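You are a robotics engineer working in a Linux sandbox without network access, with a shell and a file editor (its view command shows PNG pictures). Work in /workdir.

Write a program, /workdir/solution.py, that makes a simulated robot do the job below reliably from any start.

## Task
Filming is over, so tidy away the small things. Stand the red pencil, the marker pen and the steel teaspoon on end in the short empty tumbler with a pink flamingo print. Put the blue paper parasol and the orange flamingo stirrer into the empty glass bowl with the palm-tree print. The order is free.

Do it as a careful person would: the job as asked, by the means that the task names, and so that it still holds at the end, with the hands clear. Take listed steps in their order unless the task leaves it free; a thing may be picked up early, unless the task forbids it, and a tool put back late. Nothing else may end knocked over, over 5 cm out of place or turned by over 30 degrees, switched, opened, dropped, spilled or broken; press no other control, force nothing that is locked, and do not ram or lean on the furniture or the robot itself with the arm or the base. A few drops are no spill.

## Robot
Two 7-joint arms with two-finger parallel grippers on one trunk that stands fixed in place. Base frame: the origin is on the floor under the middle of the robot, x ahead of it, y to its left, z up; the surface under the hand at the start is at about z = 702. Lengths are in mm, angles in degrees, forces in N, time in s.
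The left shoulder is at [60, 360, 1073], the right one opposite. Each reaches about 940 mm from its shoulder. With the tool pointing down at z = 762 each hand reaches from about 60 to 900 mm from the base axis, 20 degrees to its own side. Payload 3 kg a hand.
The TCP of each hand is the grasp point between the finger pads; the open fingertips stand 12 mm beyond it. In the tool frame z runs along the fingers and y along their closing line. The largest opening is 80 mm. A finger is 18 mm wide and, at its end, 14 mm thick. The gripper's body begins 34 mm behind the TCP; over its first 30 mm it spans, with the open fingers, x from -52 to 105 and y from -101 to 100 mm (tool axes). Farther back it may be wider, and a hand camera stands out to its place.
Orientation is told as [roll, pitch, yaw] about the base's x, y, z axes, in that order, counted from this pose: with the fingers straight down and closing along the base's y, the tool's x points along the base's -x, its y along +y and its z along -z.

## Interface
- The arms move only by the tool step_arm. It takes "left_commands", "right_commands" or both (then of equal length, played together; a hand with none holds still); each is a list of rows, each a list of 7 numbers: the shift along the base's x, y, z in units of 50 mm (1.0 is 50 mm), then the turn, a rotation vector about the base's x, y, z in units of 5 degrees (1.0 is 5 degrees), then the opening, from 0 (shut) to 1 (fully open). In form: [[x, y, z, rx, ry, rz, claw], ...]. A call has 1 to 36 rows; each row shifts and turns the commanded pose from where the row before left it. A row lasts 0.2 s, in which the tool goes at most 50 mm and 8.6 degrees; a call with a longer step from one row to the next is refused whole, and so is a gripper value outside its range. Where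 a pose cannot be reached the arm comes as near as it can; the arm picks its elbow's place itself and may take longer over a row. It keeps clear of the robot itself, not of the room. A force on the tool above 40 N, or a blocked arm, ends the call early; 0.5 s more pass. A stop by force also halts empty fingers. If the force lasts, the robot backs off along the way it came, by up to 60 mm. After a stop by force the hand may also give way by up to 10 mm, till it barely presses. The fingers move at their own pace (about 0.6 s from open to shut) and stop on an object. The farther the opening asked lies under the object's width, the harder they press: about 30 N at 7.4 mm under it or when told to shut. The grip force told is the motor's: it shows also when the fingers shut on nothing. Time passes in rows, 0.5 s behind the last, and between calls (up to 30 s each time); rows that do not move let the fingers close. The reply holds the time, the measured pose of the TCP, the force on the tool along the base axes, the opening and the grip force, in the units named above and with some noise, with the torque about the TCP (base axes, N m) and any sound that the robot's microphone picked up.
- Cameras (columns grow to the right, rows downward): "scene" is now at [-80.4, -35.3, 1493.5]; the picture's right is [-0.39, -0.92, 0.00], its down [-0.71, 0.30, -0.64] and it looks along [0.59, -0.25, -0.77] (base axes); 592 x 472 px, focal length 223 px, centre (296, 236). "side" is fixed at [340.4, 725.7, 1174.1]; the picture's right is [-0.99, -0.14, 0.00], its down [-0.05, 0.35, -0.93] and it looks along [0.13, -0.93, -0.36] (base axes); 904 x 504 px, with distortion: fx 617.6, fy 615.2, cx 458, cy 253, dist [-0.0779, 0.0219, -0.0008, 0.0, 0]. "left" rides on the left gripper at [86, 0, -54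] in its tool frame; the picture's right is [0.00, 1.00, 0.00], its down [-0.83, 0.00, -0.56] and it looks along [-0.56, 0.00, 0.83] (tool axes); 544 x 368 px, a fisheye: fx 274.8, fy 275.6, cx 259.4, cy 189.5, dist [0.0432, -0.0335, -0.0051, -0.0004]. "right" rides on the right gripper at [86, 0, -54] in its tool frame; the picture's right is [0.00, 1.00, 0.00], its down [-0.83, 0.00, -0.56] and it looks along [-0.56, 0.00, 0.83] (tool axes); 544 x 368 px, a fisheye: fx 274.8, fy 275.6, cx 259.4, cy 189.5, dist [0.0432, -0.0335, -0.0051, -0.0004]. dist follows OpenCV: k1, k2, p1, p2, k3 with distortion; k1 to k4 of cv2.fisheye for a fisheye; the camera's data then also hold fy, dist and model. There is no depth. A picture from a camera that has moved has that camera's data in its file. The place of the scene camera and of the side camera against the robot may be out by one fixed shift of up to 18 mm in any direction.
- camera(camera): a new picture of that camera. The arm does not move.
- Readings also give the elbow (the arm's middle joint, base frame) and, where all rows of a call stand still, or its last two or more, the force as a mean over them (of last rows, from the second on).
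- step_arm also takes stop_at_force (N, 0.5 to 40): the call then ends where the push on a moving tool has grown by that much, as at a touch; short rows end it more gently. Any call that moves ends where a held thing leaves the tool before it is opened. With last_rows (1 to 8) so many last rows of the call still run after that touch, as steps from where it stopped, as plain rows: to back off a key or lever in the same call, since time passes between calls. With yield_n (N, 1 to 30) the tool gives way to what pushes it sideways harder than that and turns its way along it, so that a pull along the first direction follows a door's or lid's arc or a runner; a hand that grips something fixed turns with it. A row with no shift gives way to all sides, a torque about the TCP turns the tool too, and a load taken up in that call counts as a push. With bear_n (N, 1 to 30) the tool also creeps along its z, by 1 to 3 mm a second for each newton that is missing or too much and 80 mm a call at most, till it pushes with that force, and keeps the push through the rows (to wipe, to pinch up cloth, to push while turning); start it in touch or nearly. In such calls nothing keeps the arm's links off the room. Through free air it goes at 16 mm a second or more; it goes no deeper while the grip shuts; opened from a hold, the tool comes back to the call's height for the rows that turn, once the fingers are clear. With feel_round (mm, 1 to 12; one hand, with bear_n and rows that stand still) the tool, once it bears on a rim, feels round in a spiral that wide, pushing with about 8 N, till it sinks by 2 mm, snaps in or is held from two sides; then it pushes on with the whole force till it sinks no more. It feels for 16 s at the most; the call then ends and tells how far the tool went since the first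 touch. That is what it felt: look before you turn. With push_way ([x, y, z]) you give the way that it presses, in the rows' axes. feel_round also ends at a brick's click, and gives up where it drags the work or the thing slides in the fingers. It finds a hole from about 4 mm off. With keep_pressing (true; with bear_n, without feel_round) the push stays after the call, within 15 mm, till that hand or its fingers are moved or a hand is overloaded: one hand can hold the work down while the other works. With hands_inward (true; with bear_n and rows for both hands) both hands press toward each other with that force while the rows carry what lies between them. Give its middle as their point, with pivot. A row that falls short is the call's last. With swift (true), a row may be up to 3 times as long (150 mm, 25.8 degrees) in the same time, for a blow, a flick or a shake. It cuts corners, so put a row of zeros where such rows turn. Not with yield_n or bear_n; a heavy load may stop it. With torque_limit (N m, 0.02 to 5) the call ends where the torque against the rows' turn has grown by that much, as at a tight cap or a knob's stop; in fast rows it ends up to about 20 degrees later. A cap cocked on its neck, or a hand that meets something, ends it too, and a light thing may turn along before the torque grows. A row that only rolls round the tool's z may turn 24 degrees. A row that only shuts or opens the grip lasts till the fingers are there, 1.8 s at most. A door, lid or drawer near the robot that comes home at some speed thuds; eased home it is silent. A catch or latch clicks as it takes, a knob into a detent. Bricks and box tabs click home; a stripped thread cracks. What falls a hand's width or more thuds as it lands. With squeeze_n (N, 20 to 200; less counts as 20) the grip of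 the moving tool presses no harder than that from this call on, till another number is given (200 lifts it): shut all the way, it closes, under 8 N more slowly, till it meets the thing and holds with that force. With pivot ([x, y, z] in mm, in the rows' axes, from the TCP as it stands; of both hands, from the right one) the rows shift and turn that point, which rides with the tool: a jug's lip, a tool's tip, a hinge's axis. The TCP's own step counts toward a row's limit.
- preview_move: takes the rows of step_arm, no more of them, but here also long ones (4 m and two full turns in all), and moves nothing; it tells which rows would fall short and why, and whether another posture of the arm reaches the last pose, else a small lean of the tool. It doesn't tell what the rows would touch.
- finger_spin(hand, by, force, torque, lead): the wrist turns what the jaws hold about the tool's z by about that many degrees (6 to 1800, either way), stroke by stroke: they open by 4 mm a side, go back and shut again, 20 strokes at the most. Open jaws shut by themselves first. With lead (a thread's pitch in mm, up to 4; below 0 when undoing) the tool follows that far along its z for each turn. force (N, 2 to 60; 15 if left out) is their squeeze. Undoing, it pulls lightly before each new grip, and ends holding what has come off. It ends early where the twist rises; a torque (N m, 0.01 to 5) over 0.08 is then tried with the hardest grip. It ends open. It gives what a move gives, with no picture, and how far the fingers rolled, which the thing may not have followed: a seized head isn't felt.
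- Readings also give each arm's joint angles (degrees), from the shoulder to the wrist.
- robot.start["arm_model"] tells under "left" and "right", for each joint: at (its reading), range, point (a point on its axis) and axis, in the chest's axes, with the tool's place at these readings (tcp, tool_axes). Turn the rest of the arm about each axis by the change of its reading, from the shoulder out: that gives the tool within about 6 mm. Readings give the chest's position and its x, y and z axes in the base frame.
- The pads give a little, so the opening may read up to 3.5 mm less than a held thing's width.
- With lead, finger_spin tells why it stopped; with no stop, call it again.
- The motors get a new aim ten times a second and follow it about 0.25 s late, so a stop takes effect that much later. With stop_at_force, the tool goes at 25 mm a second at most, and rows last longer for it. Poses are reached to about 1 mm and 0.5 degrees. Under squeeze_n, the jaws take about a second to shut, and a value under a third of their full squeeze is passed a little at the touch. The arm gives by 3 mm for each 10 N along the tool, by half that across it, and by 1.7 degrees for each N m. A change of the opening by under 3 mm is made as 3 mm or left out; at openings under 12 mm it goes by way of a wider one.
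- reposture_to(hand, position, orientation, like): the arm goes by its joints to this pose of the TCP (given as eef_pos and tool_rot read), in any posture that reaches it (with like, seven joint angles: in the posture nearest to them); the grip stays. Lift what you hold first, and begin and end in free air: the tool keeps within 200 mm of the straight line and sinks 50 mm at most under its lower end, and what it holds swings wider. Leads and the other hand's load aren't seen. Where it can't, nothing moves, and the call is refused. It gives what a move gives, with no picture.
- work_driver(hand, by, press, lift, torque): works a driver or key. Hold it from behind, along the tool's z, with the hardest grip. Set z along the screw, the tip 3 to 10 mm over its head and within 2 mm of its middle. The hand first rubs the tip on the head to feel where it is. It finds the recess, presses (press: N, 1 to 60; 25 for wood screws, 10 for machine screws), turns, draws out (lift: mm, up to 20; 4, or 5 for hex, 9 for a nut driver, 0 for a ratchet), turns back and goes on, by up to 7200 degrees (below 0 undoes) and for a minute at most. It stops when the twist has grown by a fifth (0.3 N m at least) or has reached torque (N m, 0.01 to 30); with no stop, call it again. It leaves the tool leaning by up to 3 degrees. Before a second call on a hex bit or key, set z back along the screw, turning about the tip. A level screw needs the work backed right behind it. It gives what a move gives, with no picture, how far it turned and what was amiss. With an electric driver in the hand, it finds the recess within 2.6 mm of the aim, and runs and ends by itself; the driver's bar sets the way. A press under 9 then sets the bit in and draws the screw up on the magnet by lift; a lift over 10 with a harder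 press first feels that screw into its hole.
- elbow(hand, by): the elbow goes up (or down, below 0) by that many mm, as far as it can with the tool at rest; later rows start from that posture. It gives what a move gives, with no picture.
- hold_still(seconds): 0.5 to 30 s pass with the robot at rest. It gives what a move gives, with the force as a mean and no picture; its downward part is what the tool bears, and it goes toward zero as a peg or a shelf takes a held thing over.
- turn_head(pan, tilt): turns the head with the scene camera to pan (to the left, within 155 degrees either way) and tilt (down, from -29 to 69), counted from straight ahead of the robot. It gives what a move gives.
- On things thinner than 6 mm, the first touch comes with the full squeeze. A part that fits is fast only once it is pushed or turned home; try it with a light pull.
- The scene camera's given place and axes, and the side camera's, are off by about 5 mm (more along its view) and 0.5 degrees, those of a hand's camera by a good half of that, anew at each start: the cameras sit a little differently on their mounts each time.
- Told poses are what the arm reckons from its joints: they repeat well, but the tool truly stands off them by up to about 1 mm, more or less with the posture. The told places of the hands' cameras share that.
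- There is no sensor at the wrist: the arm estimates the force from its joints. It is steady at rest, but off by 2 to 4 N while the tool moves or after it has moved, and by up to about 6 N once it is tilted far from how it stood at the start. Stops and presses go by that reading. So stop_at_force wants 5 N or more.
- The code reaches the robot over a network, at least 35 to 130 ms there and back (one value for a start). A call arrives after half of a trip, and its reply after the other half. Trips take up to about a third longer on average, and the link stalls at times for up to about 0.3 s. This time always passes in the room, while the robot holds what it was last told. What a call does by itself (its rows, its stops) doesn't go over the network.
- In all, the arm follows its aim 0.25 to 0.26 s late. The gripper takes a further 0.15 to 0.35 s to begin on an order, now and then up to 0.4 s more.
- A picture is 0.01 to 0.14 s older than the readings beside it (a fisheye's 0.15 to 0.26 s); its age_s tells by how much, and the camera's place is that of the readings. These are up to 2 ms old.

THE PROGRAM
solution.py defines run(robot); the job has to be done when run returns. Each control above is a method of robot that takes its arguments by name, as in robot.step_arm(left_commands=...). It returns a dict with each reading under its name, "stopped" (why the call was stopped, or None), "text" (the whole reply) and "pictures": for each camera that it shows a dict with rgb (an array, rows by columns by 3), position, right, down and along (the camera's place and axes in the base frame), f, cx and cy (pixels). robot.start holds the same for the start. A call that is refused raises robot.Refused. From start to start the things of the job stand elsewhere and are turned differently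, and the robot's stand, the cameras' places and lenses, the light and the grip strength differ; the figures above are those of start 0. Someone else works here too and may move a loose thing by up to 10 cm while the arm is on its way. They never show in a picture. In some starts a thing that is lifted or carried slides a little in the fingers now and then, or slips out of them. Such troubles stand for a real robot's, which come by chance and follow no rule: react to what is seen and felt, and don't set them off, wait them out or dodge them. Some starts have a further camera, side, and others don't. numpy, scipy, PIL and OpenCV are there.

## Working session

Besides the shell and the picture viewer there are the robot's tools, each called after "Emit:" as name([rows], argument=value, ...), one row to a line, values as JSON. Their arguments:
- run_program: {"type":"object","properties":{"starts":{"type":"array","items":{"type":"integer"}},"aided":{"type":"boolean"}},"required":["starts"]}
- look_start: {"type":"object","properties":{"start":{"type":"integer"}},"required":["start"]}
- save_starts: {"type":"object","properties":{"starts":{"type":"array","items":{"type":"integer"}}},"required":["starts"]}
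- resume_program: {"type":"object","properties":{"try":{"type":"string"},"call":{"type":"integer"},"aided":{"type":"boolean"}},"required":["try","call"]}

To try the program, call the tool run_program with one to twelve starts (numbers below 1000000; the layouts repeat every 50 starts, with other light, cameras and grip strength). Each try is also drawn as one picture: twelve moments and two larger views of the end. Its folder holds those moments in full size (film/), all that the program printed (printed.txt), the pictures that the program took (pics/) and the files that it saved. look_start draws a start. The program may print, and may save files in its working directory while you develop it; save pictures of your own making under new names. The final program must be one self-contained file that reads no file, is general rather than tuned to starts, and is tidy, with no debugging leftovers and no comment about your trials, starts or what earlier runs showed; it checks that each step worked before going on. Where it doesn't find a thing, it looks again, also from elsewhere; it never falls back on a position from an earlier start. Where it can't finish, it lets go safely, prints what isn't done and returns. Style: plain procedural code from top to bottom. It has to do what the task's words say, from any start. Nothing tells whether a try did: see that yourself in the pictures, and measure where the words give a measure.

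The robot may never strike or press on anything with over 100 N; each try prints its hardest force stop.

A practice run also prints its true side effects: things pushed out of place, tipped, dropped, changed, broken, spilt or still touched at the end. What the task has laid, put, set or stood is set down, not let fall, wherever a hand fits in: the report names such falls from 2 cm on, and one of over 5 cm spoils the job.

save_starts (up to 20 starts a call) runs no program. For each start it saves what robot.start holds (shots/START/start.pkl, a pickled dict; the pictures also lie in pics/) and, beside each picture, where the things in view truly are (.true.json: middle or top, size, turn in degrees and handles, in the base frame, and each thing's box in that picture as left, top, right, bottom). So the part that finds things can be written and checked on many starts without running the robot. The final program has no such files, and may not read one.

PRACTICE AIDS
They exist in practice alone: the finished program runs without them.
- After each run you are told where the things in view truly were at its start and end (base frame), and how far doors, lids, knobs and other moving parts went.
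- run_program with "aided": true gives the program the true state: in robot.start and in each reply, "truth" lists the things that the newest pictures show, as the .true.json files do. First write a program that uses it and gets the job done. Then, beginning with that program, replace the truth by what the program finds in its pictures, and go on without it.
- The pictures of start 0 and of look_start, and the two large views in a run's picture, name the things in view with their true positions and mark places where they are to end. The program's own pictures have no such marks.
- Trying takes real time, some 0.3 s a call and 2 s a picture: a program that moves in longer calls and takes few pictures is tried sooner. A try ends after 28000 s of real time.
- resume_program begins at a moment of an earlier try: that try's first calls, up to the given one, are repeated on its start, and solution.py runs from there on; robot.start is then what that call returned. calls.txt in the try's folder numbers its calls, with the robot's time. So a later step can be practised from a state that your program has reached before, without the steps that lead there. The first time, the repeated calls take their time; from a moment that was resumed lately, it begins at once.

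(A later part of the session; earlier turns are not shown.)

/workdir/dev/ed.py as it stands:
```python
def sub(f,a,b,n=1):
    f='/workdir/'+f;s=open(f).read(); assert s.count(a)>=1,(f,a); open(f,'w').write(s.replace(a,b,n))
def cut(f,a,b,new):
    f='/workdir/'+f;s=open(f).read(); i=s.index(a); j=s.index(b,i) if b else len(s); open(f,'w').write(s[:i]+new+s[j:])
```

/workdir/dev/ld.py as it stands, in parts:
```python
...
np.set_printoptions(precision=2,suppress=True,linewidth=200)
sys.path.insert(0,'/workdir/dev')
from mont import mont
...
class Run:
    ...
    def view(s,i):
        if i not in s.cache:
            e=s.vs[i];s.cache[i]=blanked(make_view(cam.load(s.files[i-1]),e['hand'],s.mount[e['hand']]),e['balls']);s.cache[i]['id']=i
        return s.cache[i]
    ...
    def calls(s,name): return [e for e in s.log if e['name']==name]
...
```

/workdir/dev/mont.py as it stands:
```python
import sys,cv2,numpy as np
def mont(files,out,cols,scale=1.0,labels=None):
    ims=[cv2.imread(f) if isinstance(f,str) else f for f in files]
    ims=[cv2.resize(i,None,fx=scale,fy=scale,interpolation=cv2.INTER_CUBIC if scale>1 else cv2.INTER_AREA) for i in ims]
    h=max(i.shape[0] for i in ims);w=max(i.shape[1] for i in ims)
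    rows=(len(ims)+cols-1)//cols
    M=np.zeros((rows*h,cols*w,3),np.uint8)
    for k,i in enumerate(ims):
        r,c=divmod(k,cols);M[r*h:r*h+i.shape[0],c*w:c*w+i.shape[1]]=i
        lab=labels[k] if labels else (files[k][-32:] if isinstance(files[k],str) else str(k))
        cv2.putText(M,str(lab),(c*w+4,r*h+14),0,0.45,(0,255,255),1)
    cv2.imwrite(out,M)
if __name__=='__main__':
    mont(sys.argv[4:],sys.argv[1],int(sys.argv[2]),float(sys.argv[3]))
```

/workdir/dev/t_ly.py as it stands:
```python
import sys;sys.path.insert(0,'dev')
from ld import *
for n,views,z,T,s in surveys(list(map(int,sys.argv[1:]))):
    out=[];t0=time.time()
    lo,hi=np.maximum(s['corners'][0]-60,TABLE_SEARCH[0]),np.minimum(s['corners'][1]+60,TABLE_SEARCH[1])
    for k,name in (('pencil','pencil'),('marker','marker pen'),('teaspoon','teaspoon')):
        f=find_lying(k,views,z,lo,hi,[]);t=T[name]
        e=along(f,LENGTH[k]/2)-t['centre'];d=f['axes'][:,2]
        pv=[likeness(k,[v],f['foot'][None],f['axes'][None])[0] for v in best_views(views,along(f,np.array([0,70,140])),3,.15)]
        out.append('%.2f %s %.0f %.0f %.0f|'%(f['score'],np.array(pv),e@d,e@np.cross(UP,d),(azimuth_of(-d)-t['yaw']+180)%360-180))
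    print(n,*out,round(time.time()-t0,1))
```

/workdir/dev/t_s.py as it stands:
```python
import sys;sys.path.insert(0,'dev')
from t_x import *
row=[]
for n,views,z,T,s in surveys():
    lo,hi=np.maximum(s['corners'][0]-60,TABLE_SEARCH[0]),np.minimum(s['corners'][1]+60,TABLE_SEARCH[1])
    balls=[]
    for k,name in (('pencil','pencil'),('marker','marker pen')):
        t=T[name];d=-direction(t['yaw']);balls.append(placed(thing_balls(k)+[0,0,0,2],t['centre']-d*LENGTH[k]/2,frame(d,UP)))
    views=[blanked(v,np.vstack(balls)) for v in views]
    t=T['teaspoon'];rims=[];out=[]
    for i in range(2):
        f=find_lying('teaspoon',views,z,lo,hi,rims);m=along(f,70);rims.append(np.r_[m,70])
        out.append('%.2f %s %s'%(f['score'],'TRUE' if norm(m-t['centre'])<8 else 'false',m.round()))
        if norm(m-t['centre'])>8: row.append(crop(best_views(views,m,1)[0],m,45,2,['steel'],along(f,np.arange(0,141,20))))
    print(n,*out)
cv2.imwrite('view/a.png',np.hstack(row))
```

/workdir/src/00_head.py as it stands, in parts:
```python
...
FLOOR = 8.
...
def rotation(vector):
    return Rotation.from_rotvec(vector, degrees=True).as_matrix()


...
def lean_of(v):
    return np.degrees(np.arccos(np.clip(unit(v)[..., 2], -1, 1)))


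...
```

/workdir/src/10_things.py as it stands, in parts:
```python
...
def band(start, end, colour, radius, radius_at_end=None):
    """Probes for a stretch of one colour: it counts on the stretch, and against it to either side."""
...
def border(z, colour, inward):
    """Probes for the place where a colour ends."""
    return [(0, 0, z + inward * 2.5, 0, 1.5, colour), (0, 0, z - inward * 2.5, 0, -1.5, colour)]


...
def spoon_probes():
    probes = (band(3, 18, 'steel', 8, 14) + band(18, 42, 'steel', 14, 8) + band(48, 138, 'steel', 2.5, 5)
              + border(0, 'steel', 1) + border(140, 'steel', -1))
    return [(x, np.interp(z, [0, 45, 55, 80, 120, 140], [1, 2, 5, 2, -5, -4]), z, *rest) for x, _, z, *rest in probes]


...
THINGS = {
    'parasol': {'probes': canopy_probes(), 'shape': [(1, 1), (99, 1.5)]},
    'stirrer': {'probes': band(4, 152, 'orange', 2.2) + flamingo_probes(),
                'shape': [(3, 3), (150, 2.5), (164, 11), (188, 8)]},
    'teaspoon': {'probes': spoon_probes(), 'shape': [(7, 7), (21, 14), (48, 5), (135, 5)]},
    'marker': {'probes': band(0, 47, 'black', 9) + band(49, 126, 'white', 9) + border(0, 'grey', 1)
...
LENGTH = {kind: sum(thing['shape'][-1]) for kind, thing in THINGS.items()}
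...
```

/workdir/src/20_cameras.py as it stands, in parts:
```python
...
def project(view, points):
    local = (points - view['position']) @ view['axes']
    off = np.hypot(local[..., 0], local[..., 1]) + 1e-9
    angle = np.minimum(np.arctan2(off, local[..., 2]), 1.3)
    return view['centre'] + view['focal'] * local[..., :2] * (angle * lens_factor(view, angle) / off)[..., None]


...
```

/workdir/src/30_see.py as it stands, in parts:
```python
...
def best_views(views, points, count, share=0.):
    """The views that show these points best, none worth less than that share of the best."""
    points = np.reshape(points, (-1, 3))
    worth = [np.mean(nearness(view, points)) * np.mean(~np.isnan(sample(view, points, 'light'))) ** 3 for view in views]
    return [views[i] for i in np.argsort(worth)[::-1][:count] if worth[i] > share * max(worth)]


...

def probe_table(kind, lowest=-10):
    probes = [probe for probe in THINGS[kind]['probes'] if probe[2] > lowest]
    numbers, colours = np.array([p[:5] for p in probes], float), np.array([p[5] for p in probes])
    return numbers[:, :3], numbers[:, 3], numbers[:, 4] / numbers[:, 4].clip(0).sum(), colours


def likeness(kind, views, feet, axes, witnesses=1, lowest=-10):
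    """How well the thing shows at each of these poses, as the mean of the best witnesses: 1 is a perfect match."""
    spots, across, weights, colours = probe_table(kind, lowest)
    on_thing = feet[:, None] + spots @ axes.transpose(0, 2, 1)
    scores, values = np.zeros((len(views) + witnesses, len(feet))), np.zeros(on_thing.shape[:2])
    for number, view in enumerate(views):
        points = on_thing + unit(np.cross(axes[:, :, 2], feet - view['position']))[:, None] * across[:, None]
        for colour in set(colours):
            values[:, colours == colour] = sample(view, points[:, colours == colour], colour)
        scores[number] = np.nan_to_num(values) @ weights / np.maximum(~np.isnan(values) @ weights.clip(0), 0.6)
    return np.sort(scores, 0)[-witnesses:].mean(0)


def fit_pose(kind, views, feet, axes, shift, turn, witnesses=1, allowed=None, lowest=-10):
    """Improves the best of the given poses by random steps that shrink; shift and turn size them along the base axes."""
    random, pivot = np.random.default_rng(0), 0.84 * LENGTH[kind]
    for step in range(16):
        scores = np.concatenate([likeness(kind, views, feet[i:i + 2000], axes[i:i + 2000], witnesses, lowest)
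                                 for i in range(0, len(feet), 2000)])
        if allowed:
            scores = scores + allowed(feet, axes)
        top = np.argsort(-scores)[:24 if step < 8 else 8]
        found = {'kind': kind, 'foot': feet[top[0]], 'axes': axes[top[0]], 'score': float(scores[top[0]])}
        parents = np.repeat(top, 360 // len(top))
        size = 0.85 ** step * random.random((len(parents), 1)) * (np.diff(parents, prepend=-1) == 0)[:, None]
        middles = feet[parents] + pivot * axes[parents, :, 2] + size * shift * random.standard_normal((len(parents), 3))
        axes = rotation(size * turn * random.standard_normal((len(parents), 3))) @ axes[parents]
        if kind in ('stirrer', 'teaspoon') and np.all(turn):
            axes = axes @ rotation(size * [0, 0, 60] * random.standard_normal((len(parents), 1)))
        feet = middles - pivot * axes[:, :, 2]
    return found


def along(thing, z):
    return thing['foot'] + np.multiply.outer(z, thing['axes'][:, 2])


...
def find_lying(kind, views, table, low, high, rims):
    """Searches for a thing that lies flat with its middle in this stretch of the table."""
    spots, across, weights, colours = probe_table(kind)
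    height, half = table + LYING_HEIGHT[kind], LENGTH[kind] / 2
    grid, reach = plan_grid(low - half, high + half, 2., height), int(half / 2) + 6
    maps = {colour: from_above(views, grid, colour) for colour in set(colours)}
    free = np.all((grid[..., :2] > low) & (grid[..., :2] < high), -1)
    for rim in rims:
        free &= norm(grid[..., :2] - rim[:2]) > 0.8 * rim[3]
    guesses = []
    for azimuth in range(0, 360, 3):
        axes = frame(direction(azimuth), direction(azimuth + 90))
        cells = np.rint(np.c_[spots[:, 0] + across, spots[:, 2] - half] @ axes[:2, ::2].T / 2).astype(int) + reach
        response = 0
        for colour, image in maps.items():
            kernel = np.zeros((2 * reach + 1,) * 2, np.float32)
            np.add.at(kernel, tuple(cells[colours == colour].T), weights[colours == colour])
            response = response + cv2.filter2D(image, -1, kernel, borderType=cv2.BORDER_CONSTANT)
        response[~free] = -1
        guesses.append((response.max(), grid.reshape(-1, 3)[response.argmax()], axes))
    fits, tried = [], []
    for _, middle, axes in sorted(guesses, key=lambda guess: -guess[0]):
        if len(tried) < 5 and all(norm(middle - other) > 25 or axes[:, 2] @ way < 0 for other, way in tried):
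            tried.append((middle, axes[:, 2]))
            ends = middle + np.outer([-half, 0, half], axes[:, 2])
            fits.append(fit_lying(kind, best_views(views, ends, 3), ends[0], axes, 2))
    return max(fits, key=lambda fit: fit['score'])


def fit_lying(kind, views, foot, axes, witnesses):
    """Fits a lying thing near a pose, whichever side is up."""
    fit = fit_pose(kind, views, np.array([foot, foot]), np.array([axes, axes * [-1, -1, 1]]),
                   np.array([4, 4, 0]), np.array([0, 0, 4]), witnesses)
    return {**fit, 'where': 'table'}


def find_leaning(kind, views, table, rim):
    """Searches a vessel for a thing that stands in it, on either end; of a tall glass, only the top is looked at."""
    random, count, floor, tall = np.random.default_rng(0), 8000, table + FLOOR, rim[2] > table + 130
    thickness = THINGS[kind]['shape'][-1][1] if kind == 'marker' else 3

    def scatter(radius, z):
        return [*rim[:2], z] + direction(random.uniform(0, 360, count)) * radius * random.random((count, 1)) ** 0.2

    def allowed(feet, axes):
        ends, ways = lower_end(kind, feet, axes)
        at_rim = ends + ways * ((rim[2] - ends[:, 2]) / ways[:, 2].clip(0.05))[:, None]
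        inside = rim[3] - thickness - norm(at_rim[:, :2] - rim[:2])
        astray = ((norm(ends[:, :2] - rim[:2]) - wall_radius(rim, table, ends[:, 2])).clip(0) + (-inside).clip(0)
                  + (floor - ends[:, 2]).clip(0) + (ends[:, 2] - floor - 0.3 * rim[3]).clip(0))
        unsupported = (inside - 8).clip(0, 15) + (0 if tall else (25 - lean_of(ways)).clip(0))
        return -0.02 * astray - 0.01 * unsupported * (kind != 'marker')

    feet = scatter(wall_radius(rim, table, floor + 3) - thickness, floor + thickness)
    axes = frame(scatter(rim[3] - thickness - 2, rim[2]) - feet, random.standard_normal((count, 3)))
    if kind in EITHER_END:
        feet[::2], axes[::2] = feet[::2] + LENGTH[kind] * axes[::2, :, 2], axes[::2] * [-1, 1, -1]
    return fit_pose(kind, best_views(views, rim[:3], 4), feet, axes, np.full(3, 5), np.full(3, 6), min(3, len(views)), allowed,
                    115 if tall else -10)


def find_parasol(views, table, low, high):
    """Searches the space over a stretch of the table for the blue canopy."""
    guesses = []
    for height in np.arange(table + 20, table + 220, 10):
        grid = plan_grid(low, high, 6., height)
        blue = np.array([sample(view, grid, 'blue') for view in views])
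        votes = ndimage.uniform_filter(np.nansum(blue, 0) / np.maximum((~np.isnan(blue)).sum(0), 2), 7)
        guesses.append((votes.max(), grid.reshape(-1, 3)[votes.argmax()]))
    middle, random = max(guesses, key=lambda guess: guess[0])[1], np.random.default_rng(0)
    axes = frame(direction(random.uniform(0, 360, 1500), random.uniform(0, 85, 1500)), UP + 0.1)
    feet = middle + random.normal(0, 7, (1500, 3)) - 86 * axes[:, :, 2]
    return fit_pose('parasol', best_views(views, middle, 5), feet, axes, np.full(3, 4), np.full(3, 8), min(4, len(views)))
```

View /workdir/view/a.png

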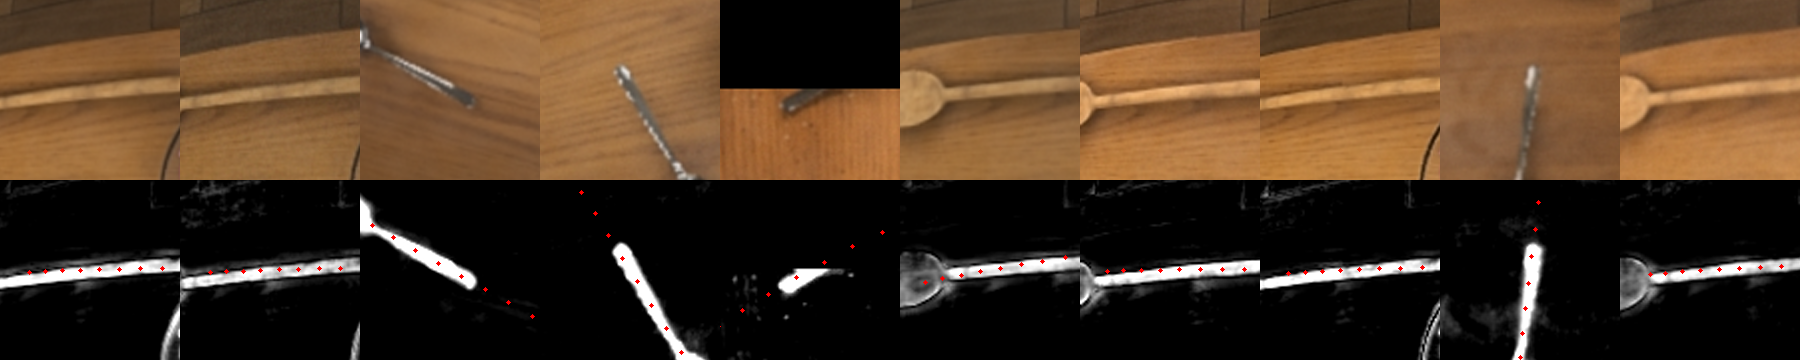

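```bash
cd /workdir && python3 - <<'EOF'
import sys;sys.path.insert(0,'/workdir/dev')
from ed import *
cut('src/10_things.py',"    probes = (band(3, 18","    return [(x, np","""    bowl = band(3, 18, 'steel', 8, 14) + band(18, 42, 'steel', 14, 8)
    beyond = [(0, 0, z, 0, -2.5, 'steel') for z in (-18, -12, -7, 147, 152, 158)]
    probes = 2 * bowl + band(48, 138, 'steel', 2.5, 5) + border(0, 'steel', 1) + border(140, 'steel', -1) + beyond
""")
f='src/30_see.py'
cut(f,"def probe_table","def likeness","""def probe_table(kind, where):
    \"\"\"A thing's probes as columns. A tall glass hides all but the top, and steel off the table mirrors any colour.\"\"\"
    probes = [probe for probe in THINGS[kind]['probes'] if where != 'glass' or probe[2] > 115]
    numbers = np.array([probe[:5] for probe in probes], float)
    colours = np.array(['odd' if probe[5] == 'steel' and where != 'table' else probe[5] for probe in probes])
    return numbers[:, :3], numbers[:, 3], numbers[:, 4] / numbers[:, 4].clip(0).sum(), colours


""")
sub(f,"def likeness(kind, views, feet, axes, witnesses=1, lowest=-10):","def likeness(kind, where, views, feet, axes, witnesses):")
sub(f,"probe_table(kind, lowest)","probe_table(kind, where)")
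cut(f,"def fit_pose","def along",'''def fit_pose(kind, where, views, feet, axes, steps, witnesses, allowed=None):
    """Improves the best of the given poses by random steps that shrink; steps sizes their shifts and their turns."""
    random, pivot = np.random.default_rng(0), 0.84 * LENGTH[kind]
    for number in range(16):
        scores = np.concatenate([likeness(kind, where, views, feet[i:i + 2000], axes[i:i + 2000], witnesses)
                                 for i in range(0, len(feet), 2000)]) + (allowed(feet, axes) if allowed else 0)
        top = np.argsort(-scores)[:24 if number < 8 else 8]
        found = {'kind': kind, 'where': where, 'foot': feet[top[0]], 'axes': axes[top[0]], 'score': scores[top[0]]}
        parents = np.repeat(top, 360 // len(top))
        size = 0.85 ** number * random.random((len(parents), 1)) * (np.diff(parents, prepend=-1) == 0)[:, None]
        shift, turn = size * np.array(steps)[:, None] * random.standard_normal((2, len(parents), 3))
        middles = feet[parents] + pivot * axes[parents, :, 2] + shift
        axes = rotation(turn) @ axes[parents]
        if kind in ('stirrer', 'teaspoon') and where != 'table':
            axes = axes @ rotation(size * [0, 0, 60] * random.standard_normal((len(parents), 1)))
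        feet = middles - pivot * axes[:, :, 2]
    return found


''')
sub(f,"probe_table(kind)\n    height","probe_table(kind, 'table')\n    height")
cut(f,"    fit = fit_pose(kind, views, np.array([foot","def find_leaning","""    return fit_pose(kind, 'table', views, np.array([foot, foot]), np.array([axes, axes * [-1, -1, 1]]),
                    [(4, 4, 0), (0, 0, 4)], witnesses)


""")
sub(f,'''def find_leaning(kind, views, table, rim):
    """Searches a vessel for a thing that stands in it, on either end; of a tall glass, only the top is looked at."""
    random, count, floor, tall = np.random.default_rng(0), 8000, table + FLOOR, rim[2] > table + 130
    thickness = THINGS[kind]['shape'][-1][1] if kind == 'marker' else 3
''','''def find_leaning(kind, where, views, table, rim):
    """Searches a vessel for a thing that stands in it."""
    random, count, floor, thickness = np.random.default_rng(0), 8000, table + FLOOR, 9 if kind == 'marker' else 3
''')
sub(f,"(0 if tall else (25 - lean_of(ways)).clip(0))","(25 - lean_of(ways)).clip(0) * (where != 'glass')")
cut(f,"    return fit_pose(kind, best_views(views, rim[:3], 4)","def find_parasol","""    views = best_views(views, rim[:3], 4)
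    return fit_pose(kind, where, views, feet, axes, [(5, 5, 5), (6, 6, 6)], min(3, len(views)), allowed)


""")
cut(f,"    return fit_pose('parasol'","","""    views = best_views(views, middle, 5)
    return fit_pose('parasol', 'table', views, feet, axes, [(4, 4, 4), (8, 8, 8)], min(4, len(views)))
""")
sub('dev/t_ly.py',"likeness(k,[v],f['foot'][None],f['axes'][None])","likeness(k,'table',[v],f['foot'][None],f['axes'][None],1)")
EOF
python3 dev/t_s.py
```

```text
Traceback (most recent call last):
  File "/workdir/dev/t_s.py", line 12, in <module>
    f=find_lying('teaspoon',views,z,lo,hi,rims);m=along(f,70);rims.append(np.r_[m,70])
  File "/workdir/src/30_see.py", line 97, in find_lying
    np.add.at(kernel, tuple(cells[colours == colour].T), weights[colours == colour])
    ~~~~~~~~~^^^^^^^^^^^^^^^^^^^^^^^^^^^^^^^^^^^^^^^^^^^^^^^^^^^^^^^^^^^^^^^^^^^^^^^
IndexError: index 85 is out of bounds for axis 0 with size 83
```

```bash
cd /workdir && sed -i 's/int(half \/ 2) + 6/int(half \/ 2) + 12/' src/30_see.py && (python3 dev/t_s.py > /tmp/s.txt &) ; cat > dev/t_pg.py <<'EOF'
import sys;sys.path.insert(0,'dev')
from ld import *
ims=[]
for d in sys.argv[1:]:
    r=Run(d)
    for e in r.calls('pick_up'):
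        th,pl=e['args'];k=th['kind']
        if e['pic']+1 not in r.vs: continue
        v=r.view(e['pic']+1);w=th['where']
        f=fit_pose(k,w,[v],th['foot'][None],th['axes'][None],[(2,2,0),(0,0,1)],1)
        print(d[-2:],e['pic'],k[:4],'%.2f'%f['score'],end=' | ')
        if f['score']<0.45 and len(ims)<4:
            im=v['rgb'][:,:,::-1].copy();im[~v['clear']]//=2
            for q in project(v,along(th,np.linspace(0,LENGTH[k],8))): cv2.circle(im,tuple(int(x) for x in q),1,(0,255,0),-1)
            ims.append(im)
if ims: cv2.imwrite('view/b.png',np.hstack(ims))
EOF
python3 dev/t_pg.py 010_start0 010_start2 010_start4; sleep 100; cat /tmp/s.txt
```

```text
21 0.85 TRUE [676. 241. 709.] 0.57 false [ 249. -500.  709.]
3 0.83 TRUE [915. 151. 709.] 0.51 false [ 250. -494.  709.]
0 0.83 TRUE [780.  -7. 709.] 0.37 false [ 251. -533.  709.]
14 0.83 TRUE [821.  70. 709.] 0.46 false [ 251. -534.  709.]
15 0.82 TRUE [574. -83. 709.] 0.40 false [ 483. -424.  709.]
19 0.86 TRUE [838. 249. 709.] 0.44 false [ 347. -442.  709.]
26 0.86 TRUE [511. 285. 709.] 0.60 false [ 245. -489.  709.]
28 0.83 TRUE [757.  25. 709.] 0.62 false [ 249. -494.  709.]
7 0.84 TRUE [538. 260. 709.] 0.44 false [ 349. -441.  709.]
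9 0.70 TRUE [907. 292. 709.] 0.52 false [ 252. -515.  709.]Traceback (most recent call last):
  File "/workdir/dev/t_pg.py", line 10, in <module>
    f=fit_pose(k,w,[v],th['foot'][None],th['axes'][None],[(2,2,0),(0,0,1)],1)
  File "/workdir/src/30_see.py", line 56, in fit_pose
    scores = np.concatenate([likeness(kind, where, views, feet[i:i + 2000], axes[i:i + 2000], witnesses)
                             ~~~~~~~~^^^^^^^^^^^^^^^^^^^^^^^^^^^^^^^^^^^^^^^^^^^^^^^^^^^^^^^^^^^^^^^^^^^
  File "/workdir/src/30_see.py", line 41, in likeness
    spots, across, weights, colours = probe_table(kind, where)
                                      ~~~~~~~~~~~^^^^^^^^^^^^^
  File "/workdir/src/30_see.py", line 36, in probe_table
    return numbers[:, :3], numbers[:, 3], numbers[:, 4] / numbers[:, 4].clip(0).sum(), colours
           ~~~~~~~^^^^^^^
IndexError: too many indices for array: array is 1-dimensional, but 2 were indexed
```

View /workdir/view/b.png

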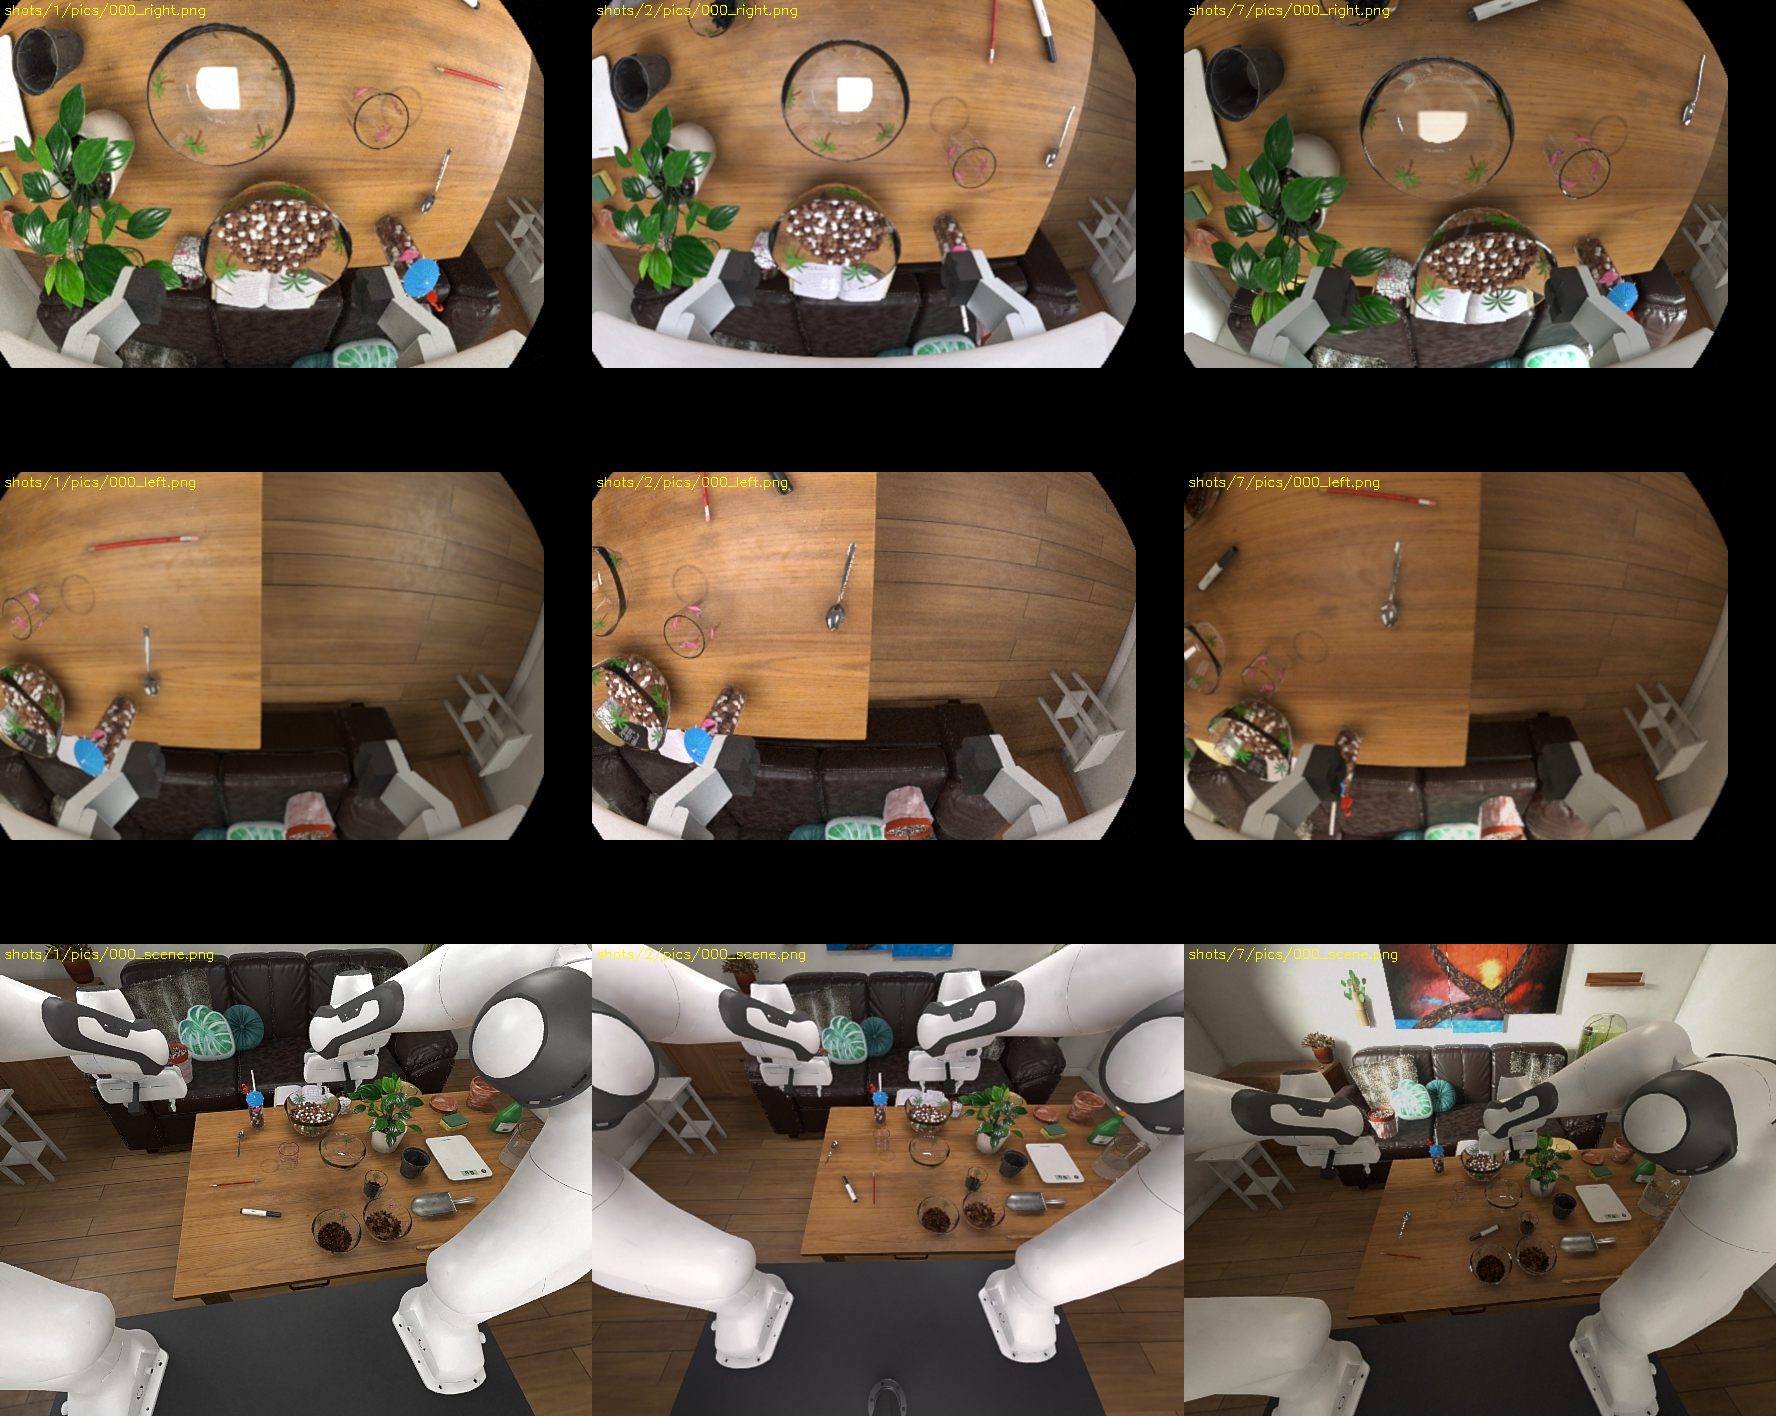

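```bash
cd /workdir && sed -i "s/or probe\[2\] > 115\]/or probe[2] > 0.6 * LENGTH[kind]]/" src/30_see.py && rm view/b.png && python3 dev/t_pg.py 010_start0 010_start2 010_start4
```

```text
t0 15 para 0.75 | t0 24 stir 0.84 | t0 31 teas 0.26 | t0 38 mark 0.98 | t0 45 penc 0.85 | t0 49 penc 0.97 | t2 15 para 0.82 | t2 24 stir 0.76 | t2 30 stir 0.73 | t2 37 teas 0.88 | t2 43 teas 0.97 | t2 51 teas 0.95 | t2 57 mark 0.05 | t2 61 mark 0.90 | t2 68 penc 0.99 | t2 72 penc 1.00 | t4 15 para 0.86 | t4 24 stir 0.57 | t4 32 stir 0.84 | t4 42 teas 0.89 | t4 46 teas 0.83 | t4 50 teas 0.89 | t4 54 teas 0.84 | t4 58 teas 0.91 | t4 65 mark 0.96 | t4 87 penc 0.98 | t4 106 stir 0.47 | 
```

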